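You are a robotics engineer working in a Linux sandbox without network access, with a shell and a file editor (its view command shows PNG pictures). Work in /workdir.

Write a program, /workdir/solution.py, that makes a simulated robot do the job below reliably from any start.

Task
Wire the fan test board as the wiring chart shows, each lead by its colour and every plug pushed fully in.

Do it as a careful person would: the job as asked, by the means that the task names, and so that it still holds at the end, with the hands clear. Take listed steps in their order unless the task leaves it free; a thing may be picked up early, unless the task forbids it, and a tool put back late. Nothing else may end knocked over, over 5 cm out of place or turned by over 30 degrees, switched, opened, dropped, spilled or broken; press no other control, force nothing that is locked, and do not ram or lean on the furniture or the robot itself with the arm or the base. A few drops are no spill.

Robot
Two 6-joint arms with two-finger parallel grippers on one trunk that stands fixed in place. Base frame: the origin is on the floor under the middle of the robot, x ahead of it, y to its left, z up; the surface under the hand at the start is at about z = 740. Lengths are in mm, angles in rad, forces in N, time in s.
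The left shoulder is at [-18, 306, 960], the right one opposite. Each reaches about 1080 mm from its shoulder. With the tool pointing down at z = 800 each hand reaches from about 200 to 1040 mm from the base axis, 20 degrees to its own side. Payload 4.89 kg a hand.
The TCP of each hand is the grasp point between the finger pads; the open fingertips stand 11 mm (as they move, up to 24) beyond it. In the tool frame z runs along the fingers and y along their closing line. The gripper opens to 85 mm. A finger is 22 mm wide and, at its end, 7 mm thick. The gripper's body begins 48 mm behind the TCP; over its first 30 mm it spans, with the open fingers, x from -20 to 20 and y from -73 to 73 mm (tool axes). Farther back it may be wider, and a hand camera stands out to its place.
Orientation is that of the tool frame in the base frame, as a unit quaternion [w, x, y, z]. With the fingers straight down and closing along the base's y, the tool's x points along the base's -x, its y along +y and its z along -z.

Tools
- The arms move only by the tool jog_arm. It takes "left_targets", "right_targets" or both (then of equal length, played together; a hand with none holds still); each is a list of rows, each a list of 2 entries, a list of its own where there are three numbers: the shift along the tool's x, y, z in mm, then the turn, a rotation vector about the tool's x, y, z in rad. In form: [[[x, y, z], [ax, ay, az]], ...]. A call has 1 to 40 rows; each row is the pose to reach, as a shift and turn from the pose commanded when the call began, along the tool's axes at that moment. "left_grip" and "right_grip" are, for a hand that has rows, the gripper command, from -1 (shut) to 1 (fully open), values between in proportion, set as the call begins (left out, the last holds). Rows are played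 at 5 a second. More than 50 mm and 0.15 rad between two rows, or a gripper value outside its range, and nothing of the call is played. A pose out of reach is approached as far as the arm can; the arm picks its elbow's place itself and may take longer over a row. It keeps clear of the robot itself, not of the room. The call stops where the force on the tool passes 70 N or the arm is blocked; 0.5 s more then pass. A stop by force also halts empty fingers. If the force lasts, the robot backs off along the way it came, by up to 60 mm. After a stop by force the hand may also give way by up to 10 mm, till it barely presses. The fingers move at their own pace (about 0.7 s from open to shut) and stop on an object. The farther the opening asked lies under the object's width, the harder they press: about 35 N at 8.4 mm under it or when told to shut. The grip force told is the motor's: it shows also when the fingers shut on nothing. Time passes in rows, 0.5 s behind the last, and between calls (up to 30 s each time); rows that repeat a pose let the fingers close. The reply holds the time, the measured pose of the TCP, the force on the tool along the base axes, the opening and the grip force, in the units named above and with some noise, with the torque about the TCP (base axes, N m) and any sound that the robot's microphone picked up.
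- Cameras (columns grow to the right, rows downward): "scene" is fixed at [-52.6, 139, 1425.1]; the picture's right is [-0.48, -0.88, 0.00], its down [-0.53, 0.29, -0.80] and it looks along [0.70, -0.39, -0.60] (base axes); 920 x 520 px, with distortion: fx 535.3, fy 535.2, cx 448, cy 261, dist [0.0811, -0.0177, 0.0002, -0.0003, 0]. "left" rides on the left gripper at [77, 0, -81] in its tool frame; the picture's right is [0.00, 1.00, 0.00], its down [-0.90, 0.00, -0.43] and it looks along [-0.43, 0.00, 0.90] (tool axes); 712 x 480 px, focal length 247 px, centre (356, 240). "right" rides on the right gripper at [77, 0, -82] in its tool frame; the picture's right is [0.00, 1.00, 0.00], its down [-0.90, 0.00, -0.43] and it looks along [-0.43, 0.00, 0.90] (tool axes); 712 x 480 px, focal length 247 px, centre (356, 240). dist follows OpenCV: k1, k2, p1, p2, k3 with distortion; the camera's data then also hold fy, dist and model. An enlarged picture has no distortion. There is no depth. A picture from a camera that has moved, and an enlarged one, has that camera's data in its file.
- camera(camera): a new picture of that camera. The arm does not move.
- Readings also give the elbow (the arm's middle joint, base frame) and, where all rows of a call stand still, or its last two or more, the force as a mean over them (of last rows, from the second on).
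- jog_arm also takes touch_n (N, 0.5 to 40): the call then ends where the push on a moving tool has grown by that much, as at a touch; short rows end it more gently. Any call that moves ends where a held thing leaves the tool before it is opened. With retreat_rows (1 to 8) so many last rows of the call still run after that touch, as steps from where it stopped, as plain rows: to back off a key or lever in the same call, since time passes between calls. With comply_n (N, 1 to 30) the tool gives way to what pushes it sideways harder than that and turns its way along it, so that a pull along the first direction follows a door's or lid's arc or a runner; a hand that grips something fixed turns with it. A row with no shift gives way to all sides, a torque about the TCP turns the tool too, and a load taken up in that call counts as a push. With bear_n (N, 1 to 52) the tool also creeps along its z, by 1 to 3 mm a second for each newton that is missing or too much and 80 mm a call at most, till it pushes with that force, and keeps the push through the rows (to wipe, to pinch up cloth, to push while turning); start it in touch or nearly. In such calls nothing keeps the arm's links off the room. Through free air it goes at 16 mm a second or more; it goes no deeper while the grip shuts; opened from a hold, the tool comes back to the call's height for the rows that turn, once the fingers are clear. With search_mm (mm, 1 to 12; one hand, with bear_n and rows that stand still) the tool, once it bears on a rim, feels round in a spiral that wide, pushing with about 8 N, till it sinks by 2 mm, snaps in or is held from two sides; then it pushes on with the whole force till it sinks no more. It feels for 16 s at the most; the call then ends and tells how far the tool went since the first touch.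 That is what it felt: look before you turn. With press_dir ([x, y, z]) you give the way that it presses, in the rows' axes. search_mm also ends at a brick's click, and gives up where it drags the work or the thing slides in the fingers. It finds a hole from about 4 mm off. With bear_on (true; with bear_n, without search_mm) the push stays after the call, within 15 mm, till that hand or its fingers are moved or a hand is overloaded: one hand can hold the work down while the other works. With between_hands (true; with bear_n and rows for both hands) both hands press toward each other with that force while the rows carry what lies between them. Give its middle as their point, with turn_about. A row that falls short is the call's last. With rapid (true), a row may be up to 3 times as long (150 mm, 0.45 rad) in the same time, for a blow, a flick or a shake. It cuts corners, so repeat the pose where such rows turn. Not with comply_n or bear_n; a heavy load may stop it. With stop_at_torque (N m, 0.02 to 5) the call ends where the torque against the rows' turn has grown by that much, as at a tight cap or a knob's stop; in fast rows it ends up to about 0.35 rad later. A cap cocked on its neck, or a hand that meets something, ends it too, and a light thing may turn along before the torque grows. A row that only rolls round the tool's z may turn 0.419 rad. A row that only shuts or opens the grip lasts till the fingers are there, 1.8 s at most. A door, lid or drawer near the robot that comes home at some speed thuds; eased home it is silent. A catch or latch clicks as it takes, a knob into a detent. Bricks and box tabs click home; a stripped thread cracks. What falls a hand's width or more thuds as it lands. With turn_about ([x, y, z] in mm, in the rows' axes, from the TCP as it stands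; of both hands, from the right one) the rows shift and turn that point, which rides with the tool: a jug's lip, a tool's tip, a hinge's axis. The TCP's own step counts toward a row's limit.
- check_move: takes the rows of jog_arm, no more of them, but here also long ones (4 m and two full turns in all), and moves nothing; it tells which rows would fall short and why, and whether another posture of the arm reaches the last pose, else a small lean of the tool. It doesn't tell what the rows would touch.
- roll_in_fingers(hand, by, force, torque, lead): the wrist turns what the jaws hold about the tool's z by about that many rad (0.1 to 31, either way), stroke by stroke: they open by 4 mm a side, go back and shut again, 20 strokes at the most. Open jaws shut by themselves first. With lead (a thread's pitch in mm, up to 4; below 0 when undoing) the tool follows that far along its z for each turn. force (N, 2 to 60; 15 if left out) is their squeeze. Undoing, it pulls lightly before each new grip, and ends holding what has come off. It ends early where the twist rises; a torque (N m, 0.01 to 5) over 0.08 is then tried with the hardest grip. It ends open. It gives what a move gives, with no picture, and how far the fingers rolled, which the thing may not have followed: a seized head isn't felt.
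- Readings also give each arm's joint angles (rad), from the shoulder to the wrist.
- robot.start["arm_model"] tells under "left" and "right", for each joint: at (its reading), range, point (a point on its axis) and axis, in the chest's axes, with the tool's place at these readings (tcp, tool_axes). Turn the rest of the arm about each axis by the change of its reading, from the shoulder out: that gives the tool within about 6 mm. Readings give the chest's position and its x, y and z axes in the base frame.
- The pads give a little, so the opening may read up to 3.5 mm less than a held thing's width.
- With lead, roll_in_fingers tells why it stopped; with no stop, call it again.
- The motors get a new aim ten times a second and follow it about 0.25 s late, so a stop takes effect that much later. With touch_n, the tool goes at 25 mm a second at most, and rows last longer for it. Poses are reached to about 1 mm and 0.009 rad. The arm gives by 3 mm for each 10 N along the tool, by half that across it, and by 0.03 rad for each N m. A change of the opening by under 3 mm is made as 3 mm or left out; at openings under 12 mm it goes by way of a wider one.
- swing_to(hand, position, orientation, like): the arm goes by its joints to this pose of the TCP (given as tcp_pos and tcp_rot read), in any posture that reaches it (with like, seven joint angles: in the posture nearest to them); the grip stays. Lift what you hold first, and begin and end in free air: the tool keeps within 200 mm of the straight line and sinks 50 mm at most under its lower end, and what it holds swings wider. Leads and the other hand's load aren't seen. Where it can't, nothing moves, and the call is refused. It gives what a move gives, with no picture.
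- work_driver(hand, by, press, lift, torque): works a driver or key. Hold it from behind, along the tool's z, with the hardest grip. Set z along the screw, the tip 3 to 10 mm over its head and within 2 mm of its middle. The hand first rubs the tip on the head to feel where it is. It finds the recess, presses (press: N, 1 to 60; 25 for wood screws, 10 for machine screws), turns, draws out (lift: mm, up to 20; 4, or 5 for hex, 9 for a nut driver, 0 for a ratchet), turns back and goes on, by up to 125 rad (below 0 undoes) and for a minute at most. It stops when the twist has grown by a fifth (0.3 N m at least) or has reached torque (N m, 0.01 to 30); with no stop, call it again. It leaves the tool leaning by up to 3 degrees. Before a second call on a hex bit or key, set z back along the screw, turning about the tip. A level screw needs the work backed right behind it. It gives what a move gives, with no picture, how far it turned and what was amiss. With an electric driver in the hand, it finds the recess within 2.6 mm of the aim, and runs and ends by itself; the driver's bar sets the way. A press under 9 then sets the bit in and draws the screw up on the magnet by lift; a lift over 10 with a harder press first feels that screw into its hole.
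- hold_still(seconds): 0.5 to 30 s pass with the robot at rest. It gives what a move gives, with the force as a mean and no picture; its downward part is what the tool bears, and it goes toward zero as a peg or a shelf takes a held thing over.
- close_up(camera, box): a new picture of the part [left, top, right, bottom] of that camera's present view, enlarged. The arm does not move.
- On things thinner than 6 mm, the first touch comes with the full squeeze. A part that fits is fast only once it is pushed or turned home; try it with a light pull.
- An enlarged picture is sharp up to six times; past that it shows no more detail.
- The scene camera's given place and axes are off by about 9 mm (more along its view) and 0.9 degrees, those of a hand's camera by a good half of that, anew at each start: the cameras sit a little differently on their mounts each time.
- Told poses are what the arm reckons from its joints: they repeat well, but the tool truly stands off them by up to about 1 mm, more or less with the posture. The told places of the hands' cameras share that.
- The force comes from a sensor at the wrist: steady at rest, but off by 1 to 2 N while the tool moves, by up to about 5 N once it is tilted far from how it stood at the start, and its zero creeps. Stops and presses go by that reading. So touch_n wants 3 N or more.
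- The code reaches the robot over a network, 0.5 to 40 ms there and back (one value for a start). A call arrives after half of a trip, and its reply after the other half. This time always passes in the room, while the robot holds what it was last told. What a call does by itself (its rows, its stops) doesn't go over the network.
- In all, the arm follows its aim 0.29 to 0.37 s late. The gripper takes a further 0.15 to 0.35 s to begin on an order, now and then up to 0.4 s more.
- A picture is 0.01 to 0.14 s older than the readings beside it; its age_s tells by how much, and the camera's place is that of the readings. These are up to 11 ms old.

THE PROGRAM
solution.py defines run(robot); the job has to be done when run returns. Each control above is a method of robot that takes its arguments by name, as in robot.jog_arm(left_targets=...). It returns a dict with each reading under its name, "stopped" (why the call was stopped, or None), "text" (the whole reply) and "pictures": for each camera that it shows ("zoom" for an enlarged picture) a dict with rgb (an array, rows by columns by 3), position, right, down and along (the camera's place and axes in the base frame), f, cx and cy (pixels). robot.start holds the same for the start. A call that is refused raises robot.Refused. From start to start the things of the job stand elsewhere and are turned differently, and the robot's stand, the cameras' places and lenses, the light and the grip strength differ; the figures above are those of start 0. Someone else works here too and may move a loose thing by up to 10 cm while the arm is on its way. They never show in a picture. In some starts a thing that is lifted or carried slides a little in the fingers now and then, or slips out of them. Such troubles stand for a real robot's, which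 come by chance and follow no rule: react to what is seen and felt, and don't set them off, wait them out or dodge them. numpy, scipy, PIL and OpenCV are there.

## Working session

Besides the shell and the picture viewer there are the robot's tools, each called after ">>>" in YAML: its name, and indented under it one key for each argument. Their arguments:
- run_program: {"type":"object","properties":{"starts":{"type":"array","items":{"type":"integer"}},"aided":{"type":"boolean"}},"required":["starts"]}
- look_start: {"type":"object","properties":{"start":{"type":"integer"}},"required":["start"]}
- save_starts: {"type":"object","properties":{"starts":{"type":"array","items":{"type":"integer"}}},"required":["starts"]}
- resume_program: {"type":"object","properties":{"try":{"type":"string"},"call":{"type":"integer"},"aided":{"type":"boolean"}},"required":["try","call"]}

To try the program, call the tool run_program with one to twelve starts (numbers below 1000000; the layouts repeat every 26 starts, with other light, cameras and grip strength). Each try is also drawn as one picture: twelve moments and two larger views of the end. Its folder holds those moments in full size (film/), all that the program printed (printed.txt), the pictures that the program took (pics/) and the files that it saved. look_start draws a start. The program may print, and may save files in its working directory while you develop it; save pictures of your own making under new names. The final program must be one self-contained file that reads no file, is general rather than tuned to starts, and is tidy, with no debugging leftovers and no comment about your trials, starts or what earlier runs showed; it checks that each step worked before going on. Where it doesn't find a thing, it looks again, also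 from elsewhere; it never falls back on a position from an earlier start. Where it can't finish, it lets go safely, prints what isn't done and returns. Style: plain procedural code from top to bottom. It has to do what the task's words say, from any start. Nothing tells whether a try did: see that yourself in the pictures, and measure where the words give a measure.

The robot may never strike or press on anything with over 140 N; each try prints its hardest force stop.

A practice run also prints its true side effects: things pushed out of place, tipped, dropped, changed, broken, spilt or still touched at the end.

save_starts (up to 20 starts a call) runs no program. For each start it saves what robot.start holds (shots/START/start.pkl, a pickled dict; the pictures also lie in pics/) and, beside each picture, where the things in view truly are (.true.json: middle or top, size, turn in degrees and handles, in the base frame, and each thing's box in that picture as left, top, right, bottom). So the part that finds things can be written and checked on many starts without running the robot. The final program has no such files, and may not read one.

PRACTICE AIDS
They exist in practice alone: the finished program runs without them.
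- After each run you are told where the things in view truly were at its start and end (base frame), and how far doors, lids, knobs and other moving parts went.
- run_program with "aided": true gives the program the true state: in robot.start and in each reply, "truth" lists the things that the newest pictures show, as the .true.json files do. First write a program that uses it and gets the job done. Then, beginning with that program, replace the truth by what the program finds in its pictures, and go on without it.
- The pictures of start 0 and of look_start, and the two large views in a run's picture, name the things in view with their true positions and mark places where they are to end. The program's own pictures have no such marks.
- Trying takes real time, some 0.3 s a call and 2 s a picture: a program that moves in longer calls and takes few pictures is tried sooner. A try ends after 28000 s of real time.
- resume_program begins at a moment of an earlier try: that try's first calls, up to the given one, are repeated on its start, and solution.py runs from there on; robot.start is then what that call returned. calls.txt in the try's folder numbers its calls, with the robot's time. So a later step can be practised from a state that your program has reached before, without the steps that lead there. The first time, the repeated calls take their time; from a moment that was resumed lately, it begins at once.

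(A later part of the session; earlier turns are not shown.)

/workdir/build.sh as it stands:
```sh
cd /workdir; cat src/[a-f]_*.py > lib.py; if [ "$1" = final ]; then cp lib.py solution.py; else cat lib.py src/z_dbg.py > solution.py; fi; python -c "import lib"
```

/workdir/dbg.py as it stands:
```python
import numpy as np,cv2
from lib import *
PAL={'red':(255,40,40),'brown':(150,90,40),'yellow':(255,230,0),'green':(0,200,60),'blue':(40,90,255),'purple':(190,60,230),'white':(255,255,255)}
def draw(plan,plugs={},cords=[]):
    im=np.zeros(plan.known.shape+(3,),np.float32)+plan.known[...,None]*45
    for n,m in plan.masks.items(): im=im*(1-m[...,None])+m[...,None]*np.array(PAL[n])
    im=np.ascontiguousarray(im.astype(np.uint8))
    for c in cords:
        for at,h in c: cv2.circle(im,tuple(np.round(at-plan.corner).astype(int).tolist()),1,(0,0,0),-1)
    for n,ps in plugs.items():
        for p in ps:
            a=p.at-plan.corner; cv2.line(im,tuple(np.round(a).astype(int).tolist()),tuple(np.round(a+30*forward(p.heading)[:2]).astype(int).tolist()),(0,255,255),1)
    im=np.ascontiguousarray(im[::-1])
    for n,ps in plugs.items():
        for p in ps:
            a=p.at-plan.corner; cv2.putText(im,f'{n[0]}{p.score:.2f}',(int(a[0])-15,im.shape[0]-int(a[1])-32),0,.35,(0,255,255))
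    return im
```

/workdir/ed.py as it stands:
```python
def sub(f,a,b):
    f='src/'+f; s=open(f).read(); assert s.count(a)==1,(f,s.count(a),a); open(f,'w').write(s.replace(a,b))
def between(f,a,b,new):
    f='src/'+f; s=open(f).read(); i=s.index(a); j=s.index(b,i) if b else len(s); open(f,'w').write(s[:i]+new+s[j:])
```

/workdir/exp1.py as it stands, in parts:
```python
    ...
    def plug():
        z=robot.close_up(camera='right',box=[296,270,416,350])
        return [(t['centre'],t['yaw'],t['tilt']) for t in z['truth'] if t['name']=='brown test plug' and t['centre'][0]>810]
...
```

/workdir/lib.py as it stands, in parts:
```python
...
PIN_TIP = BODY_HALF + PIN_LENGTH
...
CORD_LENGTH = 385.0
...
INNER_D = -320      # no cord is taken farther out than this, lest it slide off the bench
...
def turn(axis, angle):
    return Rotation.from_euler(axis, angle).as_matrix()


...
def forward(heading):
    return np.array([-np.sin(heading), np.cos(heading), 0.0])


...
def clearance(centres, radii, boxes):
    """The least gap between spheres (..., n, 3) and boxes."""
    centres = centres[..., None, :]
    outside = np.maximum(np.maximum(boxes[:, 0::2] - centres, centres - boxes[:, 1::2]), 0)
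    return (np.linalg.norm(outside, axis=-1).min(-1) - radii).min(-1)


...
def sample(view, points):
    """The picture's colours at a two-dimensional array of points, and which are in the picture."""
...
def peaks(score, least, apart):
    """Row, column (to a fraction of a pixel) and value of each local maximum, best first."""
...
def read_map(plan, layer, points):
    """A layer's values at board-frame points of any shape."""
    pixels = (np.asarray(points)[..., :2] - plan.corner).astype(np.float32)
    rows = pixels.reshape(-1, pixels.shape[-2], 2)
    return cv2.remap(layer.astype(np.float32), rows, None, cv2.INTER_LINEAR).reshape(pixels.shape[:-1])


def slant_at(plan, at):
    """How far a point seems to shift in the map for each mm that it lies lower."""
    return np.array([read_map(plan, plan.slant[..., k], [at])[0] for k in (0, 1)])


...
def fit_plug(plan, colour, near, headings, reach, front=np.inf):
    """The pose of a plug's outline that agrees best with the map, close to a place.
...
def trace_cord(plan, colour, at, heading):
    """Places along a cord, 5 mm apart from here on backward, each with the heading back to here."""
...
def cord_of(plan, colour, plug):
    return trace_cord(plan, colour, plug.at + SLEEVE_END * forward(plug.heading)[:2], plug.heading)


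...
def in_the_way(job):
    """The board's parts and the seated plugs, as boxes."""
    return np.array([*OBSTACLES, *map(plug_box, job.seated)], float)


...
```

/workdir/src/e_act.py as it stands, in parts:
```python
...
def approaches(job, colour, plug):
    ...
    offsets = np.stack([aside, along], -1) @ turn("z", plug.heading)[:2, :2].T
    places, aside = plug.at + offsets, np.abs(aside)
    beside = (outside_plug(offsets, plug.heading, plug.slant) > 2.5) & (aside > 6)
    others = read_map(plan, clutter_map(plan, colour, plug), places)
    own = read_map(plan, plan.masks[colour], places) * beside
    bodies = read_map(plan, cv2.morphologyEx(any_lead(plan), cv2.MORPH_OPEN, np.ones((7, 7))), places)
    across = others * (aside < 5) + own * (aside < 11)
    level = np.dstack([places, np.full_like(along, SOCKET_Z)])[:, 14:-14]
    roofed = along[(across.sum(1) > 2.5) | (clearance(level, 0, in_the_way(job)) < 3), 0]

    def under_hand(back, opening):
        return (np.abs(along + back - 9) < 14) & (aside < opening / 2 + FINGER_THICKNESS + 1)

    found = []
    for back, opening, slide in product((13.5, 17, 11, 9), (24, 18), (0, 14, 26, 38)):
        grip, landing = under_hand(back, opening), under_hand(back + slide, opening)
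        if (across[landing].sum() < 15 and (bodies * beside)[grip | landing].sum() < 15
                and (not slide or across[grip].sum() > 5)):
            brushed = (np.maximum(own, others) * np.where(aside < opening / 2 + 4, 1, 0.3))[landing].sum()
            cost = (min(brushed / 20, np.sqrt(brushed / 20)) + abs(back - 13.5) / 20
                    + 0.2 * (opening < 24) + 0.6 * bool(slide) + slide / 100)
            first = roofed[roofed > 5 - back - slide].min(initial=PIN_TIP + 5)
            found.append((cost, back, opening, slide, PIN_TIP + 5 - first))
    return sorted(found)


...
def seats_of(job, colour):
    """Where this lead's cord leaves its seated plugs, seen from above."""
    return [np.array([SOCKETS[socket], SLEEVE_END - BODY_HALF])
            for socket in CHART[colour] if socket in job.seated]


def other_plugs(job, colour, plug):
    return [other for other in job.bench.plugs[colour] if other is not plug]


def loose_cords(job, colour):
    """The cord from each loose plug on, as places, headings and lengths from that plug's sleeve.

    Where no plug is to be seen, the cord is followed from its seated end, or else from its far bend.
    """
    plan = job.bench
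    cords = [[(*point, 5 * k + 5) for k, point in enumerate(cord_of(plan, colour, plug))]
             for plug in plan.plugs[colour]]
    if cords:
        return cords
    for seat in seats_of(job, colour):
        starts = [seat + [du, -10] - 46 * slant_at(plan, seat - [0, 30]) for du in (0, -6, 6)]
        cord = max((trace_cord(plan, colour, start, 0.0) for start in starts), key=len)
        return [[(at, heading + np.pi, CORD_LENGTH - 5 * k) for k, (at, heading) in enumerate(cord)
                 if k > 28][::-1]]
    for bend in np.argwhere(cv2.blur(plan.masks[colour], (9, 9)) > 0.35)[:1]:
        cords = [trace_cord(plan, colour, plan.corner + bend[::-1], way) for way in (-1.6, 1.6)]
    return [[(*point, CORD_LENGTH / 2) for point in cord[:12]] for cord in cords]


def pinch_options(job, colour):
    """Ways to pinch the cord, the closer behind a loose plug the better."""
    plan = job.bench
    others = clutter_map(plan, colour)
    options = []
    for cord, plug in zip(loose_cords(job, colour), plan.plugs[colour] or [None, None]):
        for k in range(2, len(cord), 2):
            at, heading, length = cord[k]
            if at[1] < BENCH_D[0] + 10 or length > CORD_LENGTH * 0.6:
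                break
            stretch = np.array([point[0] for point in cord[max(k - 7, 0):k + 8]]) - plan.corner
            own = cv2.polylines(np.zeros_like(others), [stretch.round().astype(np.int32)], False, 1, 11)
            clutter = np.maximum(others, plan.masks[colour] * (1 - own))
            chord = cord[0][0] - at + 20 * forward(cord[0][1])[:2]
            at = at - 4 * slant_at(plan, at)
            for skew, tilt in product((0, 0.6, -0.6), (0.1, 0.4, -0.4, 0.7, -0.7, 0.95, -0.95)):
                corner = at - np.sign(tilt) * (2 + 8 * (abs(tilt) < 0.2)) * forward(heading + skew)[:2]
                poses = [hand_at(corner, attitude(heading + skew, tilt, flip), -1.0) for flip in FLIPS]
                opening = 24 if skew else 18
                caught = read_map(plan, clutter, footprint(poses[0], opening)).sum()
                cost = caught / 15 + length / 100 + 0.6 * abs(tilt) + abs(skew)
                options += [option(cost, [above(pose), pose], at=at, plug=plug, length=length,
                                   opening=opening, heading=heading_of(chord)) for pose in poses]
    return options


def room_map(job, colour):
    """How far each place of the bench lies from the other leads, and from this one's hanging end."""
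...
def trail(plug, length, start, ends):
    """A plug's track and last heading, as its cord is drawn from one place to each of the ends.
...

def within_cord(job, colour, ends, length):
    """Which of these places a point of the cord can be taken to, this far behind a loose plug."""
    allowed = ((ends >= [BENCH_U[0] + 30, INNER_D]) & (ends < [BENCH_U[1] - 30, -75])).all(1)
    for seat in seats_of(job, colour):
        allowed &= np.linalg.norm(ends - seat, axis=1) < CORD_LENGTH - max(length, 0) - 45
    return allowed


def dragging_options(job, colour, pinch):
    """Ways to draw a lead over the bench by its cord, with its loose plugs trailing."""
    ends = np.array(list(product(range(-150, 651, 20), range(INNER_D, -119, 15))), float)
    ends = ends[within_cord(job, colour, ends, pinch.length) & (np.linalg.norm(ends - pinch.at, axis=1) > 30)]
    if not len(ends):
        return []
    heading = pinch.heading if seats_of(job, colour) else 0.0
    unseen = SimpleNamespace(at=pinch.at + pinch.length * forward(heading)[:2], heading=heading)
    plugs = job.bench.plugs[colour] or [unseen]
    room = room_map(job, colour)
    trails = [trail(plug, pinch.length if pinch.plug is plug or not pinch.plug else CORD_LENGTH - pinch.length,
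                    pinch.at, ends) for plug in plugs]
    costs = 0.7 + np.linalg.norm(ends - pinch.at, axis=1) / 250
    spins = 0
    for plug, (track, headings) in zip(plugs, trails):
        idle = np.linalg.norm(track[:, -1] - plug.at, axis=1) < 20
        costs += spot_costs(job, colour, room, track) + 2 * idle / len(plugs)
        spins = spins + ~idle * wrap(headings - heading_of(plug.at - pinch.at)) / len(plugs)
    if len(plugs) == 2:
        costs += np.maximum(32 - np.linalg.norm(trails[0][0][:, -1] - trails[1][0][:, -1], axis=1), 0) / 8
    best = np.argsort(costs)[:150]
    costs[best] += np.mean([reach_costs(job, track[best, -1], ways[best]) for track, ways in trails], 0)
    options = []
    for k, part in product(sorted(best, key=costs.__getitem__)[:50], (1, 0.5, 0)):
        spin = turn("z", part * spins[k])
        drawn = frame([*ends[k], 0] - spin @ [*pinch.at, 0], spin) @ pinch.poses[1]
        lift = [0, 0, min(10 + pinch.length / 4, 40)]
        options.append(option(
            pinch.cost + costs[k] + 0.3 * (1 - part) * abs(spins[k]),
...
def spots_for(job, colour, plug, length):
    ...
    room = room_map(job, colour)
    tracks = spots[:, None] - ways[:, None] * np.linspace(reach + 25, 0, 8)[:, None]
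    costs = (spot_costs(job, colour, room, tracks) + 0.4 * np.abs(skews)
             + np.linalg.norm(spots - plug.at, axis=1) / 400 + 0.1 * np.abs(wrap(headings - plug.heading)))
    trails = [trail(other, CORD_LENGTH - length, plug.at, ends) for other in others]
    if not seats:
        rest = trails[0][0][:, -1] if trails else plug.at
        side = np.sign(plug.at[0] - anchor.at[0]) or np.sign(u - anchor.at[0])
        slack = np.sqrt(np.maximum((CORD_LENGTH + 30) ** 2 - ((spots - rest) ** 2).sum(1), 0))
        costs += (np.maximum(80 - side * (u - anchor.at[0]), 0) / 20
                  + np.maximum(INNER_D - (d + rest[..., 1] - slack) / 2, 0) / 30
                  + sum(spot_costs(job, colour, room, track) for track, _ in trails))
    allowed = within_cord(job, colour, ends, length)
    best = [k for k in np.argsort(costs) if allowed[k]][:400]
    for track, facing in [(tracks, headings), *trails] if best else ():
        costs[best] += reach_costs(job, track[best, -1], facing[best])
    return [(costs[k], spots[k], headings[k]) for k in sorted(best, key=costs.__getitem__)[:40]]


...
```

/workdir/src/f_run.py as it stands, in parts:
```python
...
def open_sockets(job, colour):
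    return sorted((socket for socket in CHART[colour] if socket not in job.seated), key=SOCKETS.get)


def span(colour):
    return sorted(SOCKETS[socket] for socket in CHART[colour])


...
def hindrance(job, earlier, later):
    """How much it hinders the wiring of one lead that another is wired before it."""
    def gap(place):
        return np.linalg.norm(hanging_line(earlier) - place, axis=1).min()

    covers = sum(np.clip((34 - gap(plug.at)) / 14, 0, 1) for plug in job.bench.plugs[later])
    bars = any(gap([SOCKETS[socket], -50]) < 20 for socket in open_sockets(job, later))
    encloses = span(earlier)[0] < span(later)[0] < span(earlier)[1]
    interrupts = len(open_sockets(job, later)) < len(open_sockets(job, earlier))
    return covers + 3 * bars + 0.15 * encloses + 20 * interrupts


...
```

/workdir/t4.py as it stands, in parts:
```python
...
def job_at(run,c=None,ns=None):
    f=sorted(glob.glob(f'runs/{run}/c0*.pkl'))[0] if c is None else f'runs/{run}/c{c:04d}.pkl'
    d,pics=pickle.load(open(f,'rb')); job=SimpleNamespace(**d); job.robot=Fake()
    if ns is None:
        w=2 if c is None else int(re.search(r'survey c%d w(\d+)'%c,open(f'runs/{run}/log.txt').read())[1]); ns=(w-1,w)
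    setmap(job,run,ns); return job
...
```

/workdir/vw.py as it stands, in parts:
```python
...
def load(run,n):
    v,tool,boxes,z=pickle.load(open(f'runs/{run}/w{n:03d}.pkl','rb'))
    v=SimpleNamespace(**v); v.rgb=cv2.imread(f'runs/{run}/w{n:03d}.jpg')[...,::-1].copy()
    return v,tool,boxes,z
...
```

View /workdir/v/w.png

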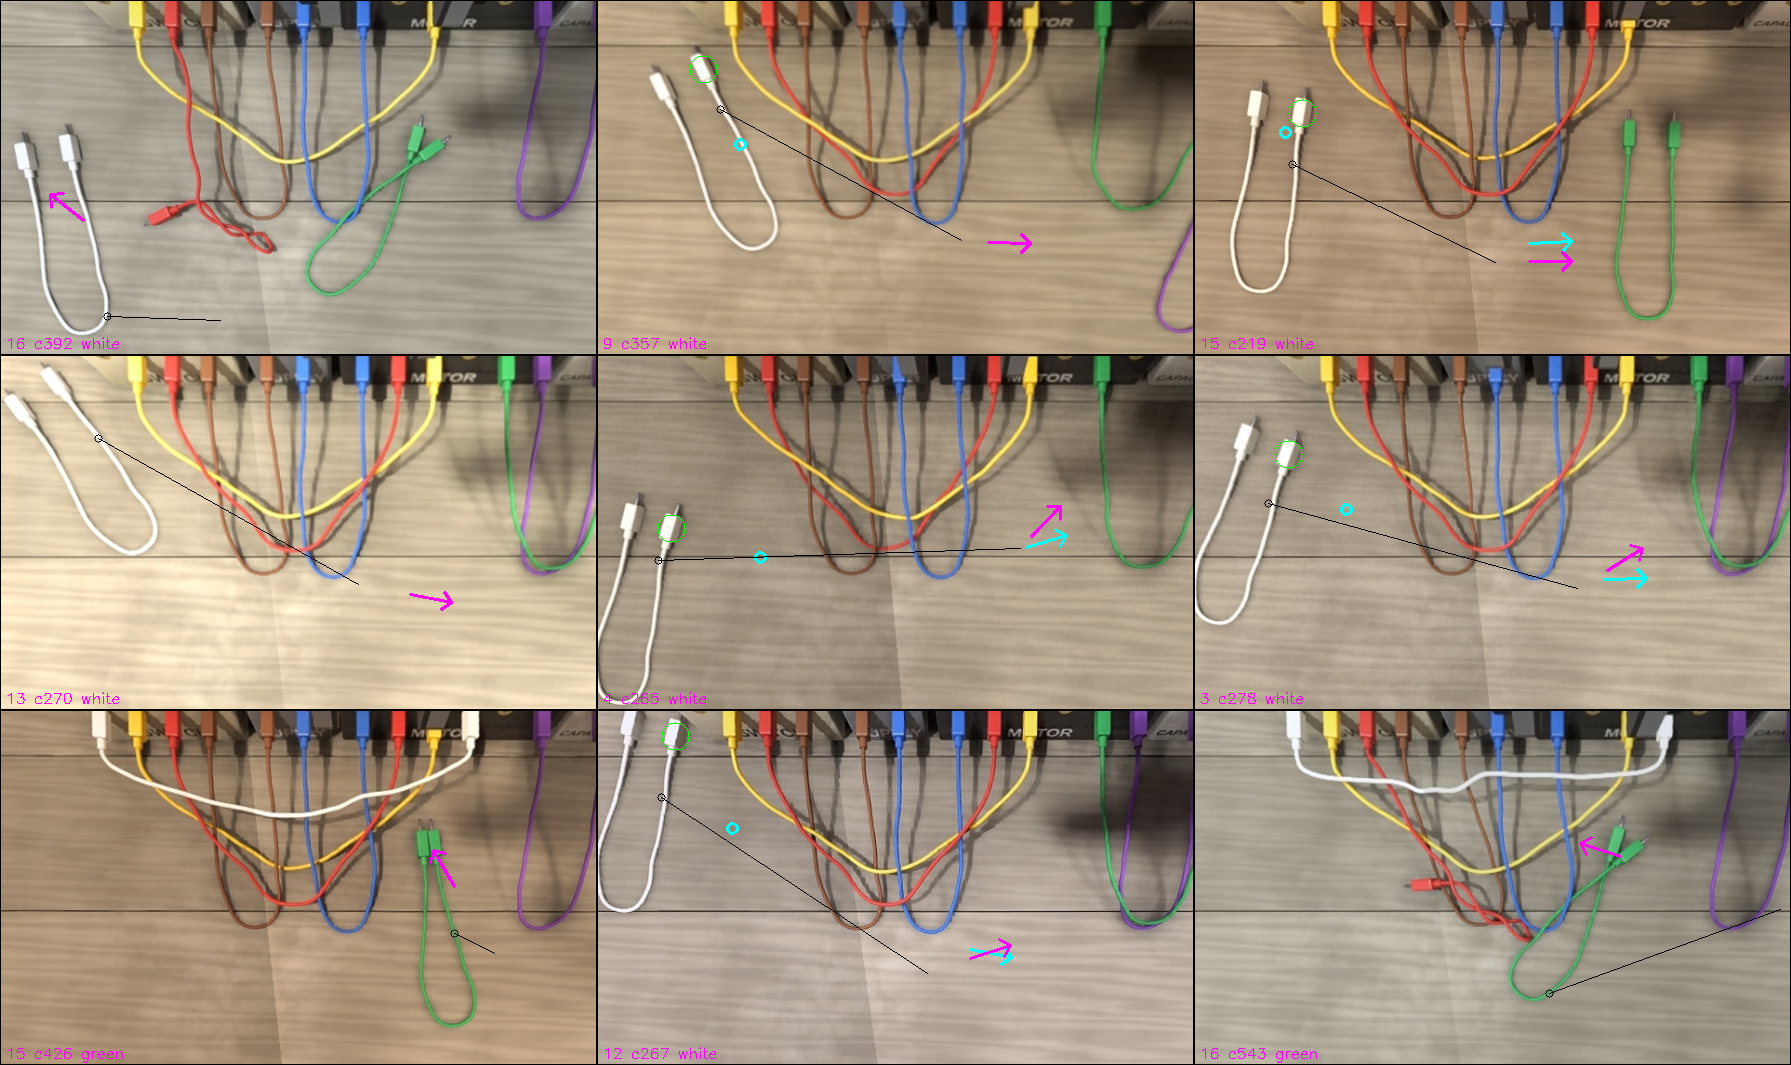

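```bash
cd /workdir && grep -E "closer|survey" runs/017_start16/log.txt | awk '$1>1260 && $1<1300'; cat > t8.py <<'E'
from t7 import *
def fits(job,colour):
    plan=job.bench
    for i,j,v in peaks(cv2.GaussianBlur(plan.masks[colour],(0,0),5.5),0.45,13)[:8]:
        rough=fit_plug(plan,colour,plan.corner+[j,i],np.radians(np.arange(0,360,10)),9); out=[]
        for flip in (0,np.pi) if rough else ():
            f=fit_plug(plan,colour,rough.at,rough.heading+flip+np.radians(np.arange(-8,9)),5)
            if f: out.append((*np.round(f.at).tolist(),round(np.degrees(f.heading)),round(float(f.score),2),len(cord_of(plan,colour,f))))
        print('  ',np.round(plan.corner+[j,i]),round(float(v),2),out)
if __name__=='__main__':
  for run,c,ns in (('017_start16',543,(81,82)),('017_start16',543,(81,82,83)),('017_start15',426,(52,53)),('017_start15',426,(52,53,54))):
    print(run,ns); fits(job_at(run,c,ns),'green')
E
python t8.py; python vw.py 017_start16:83 017_start16:21 017_start15:54; cat vw.py | tail -22
```

```text
1271.6 survey c543 w82
1275.2  closer [213.0, -280.0] w 83
1278.0  closer [222.0, -281.0] w 84
1281.8  closer [384.0, -90.0] w 85
1285.1  closer [508.0, -90.0] w 86
1291.3  closer [201.0, -267.0] w 88
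017_start16 (81, 82)
   [ 313. -126.] 0.91 [(321.0, -127.0, 124, 0.62, 0), (321.0, -127.0, -60, 0.5, 75)]
   [ 296. -152.] 0.57 [(294.0, -160.0, -10, 0.53, 74), (294.0, -164.0, 162, 0.42, 10)]
017_start16 (81, 82, 83)
   [ 314. -125.] 0.89 [(319.0, -127.0, 120, 0.66, 1), (322.0, -125.0, -63, 0.52, 0)]
   [ 296. -152.] 0.53 [(300.0, -144.0, -50, 0.42, 75), (303.0, -144.0, 138, 0.31, 5)]
017_start15 (52, 53)
   [ 319. -114.] 0.98 [(325.0, -113.0, 9, 0.72, 75), (326.0, -116.0, -166, 0.46, 0)]
017_start15 (52, 53, 54)
   [ 318. -114.] 0.97 [(325.0, -113.0, 7, 0.74, 75), (325.0, -115.0, -173, 0.5, 0)]
import sys,pickle
from dbg import *
def load(run,n):
    v,tool,boxes,z=pickle.load(open(f'runs/{run}/w{n:03d}.pkl','rb'))
    v=SimpleNamespace(**v); v.rgb=cv2.imread(f'runs/{run}/w{n:03d}.jpg')[...,::-1].copy()
    return v,tool,boxes,z
def show(run,ns,ur=BENCH_U,dr=(-355,60),s=1,plugs=True):
    plan=None
    for n in ns:
        v,tool,boxes,z=load(run,n)
        if plan is None: plan=empty_map(BENCH_U,BENCH_D,z); raw=np.zeros(plan.known.shape+(3,),np.uint8)
        paint(plan,v,tool,boxes); rgb,seen=sample(v,plan.points); raw[seen]=rgb[seen]
    ps={c:find_plugs(plan,c) for c in CHART} if plugs else {}
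    im=draw(plan,ps); raw=raw[::-1]
    sl=(slice(BENCH_D[1]-dr[1],BENCH_D[1]-dr[0]),slice(ur[0]-BENCH_U[0],ur[1]-BENCH_U[0]))
    return cv2.resize(np.hstack([raw[sl],im[sl]]),None,fx=s,fy=s),plan,ps
if __name__=='__main__':
    ims=[]
    for a in sys.argv[1:]:
        run,ns=a.split(':'); ims.append(show(run,[int(n) for n in ns.split(',')])[0])
    cv2.imwrite('v/w.png',np.vstack(ims)[...,::-1])
```

```bash
cd /workdir && python - <<'E'
from t7 import *
job=job_at('017_start16',150,(19,20,21)); plan=job.bench; plug=job.bench.plugs['red'][1]; colour='red'
along, aside = np.meshgrid(np.arange(-65, PIN_TIP + 3), np.arange(-20, 21.0), indexing="ij")
offsets = np.stack([aside, along], -1) @ turn("z", plug.heading)[:2, :2].T
places=plug.at+offsets
ims=[read_map(plan,plan.masks[c],places) for c in ('red','yellow','brown')]
v=load('017_start16',21)[0]; rgb=sample(v,np.dstack([places,np.full_like(along,6)]))[0]
im=np.hstack([rgb]+[np.dstack([m*255]*3) for m in ims])[::-1].astype(np.uint8)
cv2.imwrite('v/m.png',cv2.resize(im,None,fx=5,fy=5,interpolation=cv2.INTER_NEAREST)[...,::-1])
print(np.round(plug.slant,2),np.round(np.degrees(plug.heading)))
E
```

```text
[-0.16 -0.11] 19.0
```

View /workdir/v/m.png

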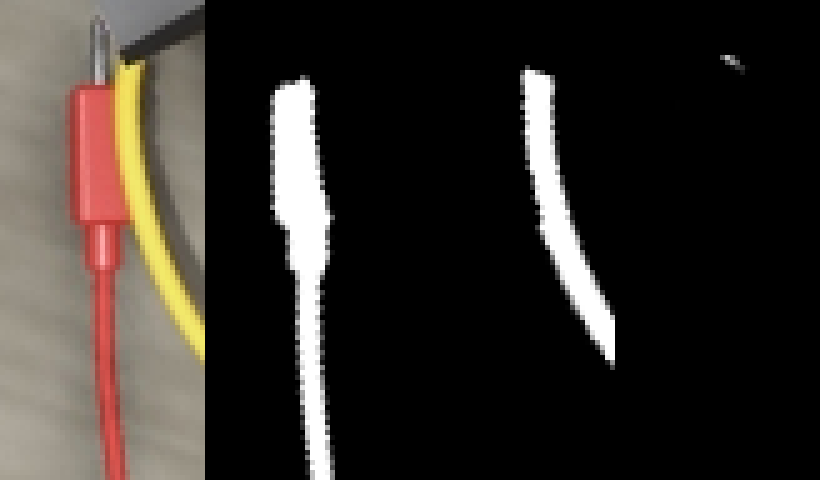

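```bash
cd /workdir && python - <<'E'
from ed import *
sub('e_act.py','''    roofed = along[(across.sum(1) > 2.5) | (clearance(level, 0, in_the_way(job)) < 3), 0]
''','''    roofed = along[((across + others * (aside < 7)).sum(1) > 2.5)
                   | (clearance(level, 0, in_the_way(job)) < 3), 0]
''')
sub('e_act.py','''            first = roofed[roofed > 5 - back - slide].min(initial=PIN_TIP + 5)
            found.append((cost, back, opening, slide, PIN_TIP + 5 - first))
''','''            first = roofed[roofed > 5 - back - slide].min(initial=PIN_TIP + 5)
            found.append((cost, back, opening, slide, max(PIN_TIP + 5 - first, slide and slide + 15)))
''')
between('e_act.py','def loose_cords','def pinch_options','''def loose_cords(job, colour):
    """The cord from each loose plug on, as places, headings and lengths from that plug's sleeve.

    Where no plug is to be seen, the cord is followed from its seated end, or else from its far bend.
    """
    plan = job.bench
    cords = [[(*point, 5 * k + 5) for k, point in enumerate(cord_of(plan, colour, plug))]
             for plug in plan.plugs[colour]]
    if cords:
        return cords
    length = CORD_LENGTH
    for seat in seats_of(job, colour):
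        starts = [seat + [du, -10] - 46 * slant_at(plan, seat - [0, 30]) for du in (0, -6, 6)]
        cords = [max((trace_cord(plan, colour, start, 0.0) for start in starts), key=len)]
    for bend in np.argwhere(cv2.blur(plan.masks[colour], (9, 9)) > 0.35)[:0 if cords else 1]:
        cords = [trace_cord(plan, colour, plan.corner + bend[::-1], way) for way in (-1.6, 1.6)]
        length = CORD_LENGTH / 2
    return [[(at, heading + np.pi, length - 5 * k) for k, (at, heading) in enumerate(cord)
             if 40 < length - 5 * k < 240][::-1] for cord in cords]


''')
sub('e_act.py','''    heading = pinch.heading if seats_of(job, colour) else 0.0
    unseen = SimpleNamespace(at=pinch.at + pinch.length * forward(heading)[:2], heading=heading)
    plugs = job.bench.plugs[colour] or [unseen]
    room = room_map(job, colour)
    trails = [trail(plug, pinch.length if pinch.plug is plug or not pinch.plug else CORD_LENGTH - pinch.length,
                    pinch.at, ends) for plug in plugs]
''','''    near = pinch.plug or SimpleNamespace(at=pinch.at + (pinch.length + 15) * forward(pinch.heading)[:2],
                                         heading=pinch.heading)
    plugs = [near, *other_plugs(job, colour, near), near][:len(open_sockets(job, colour))]
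    room = room_map(job, colour)
    trails = [trail(plug, length, pinch.at, ends)
              for plug, length in zip(plugs, (pinch.length, CORD_LENGTH - pinch.length))]
''')
sub('f_run.py','''    return covers + 3 * bars + 0.15 * encloses + 20 * interrupts
''','''    needs_room = np.ptp(span(earlier)) > CORD_LENGTH * 0.8
    return covers + 3 * bars + 0.15 * encloses + 0.8 * needs_room + 20 * interrupts
''')
E
sh build.sh; R=017_start; python t7.py ${R}15:426:green ${R}16:543:green ${R}3:236:green ${R}9:253:blue ${R}9:282:blue ${R}11:33:brown
```

```text
start15 426 green - | drag l75 3.8 0+2s
start16 543 green - | drag l72 3.5 0+2s
start3 236 green - | drag l75 4.3 0+1s
start9 253 blue MOTOR COM c1.3 t0.6 op24 L s0 w23 | aside 0.8 | lift l45 1.4 0+1s
start9 282 blue MOTOR COM c0.8 t0.0 op24 L s0 w12 | aside 0.7 | drag l85 3.7 0+1s
start11 33 brown - | lift l15 1.3 0+3s
```

View /workdir/v/w.png

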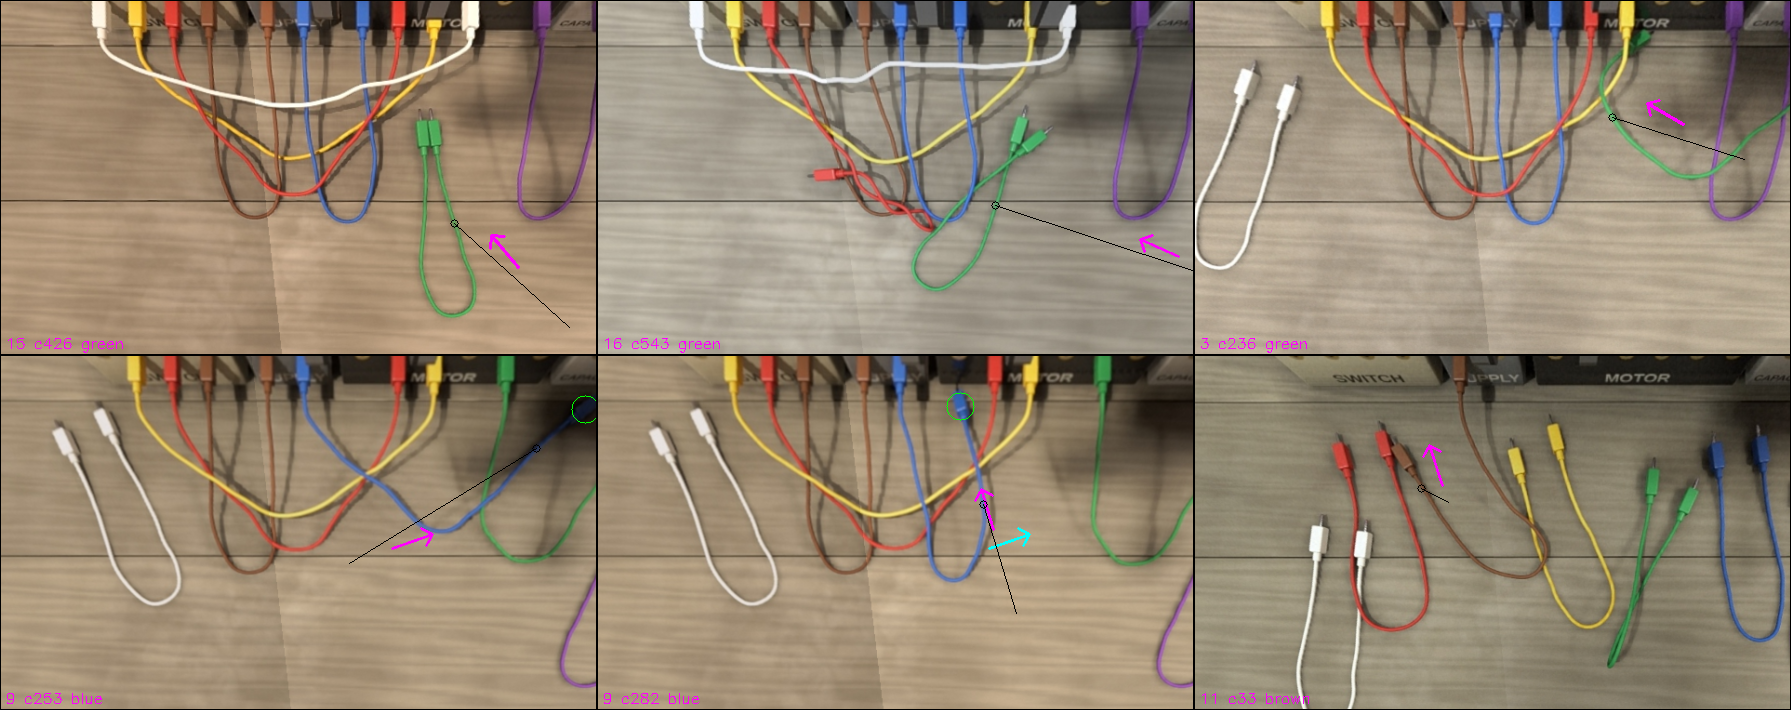

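```bash
cd /workdir && python - <<'E'
from ed import *
sub('e_act.py','''def within_cord(''','''def overhang(places, others, length):
    """The cost of how near to the bench's edge so much cord would bulge between two places."""
    slack = np.sqrt(np.maximum((length + 30) ** 2 - ((places - others) ** 2).sum(-1), 0))
    return np.maximum(INNER_D - (places[..., 1] + others[..., 1] - slack) / 2, 0) / 30


def within_cord(''')
sub('e_act.py','''        costs += np.maximum(32 - np.linalg.norm(trails[0][0][:, -1] - trails[1][0][:, -1], axis=1), 0) / 8
''','''        first, second = (track[:, -1] for track, _ in trails)
        costs += (np.maximum(32 - np.linalg.norm(first - second, axis=1), 0) / 8
                  + overhang(ends, second, CORD_LENGTH - pinch.length))
''')
sub('e_act.py','''        slack = np.sqrt(np.maximum((CORD_LENGTH + 30) ** 2 - ((spots - rest) ** 2).sum(1), 0))
        costs += (np.maximum(80 - side * (u - anchor.at[0]), 0) / 20
                  + np.maximum(INNER_D - (d + rest[..., 1] - slack) / 2, 0) / 30
''','''        costs += (np.maximum(80 - side * (u - anchor.at[0]), 0) / 20 + overhang(spots, rest, CORD_LENGTH)
''')
E
sh build.sh; R=017_start; python t7.py ${R}15:426:green ${R}16:392:white ${R}13:270:white; cp -r src old/src_018
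```

```text
start15 426 green - | drag l75 4.7 0+2s
start16 392 white - | drag l215 9.3 2+2s
start13 270 white - | lift l45 3.1 2+5s
```

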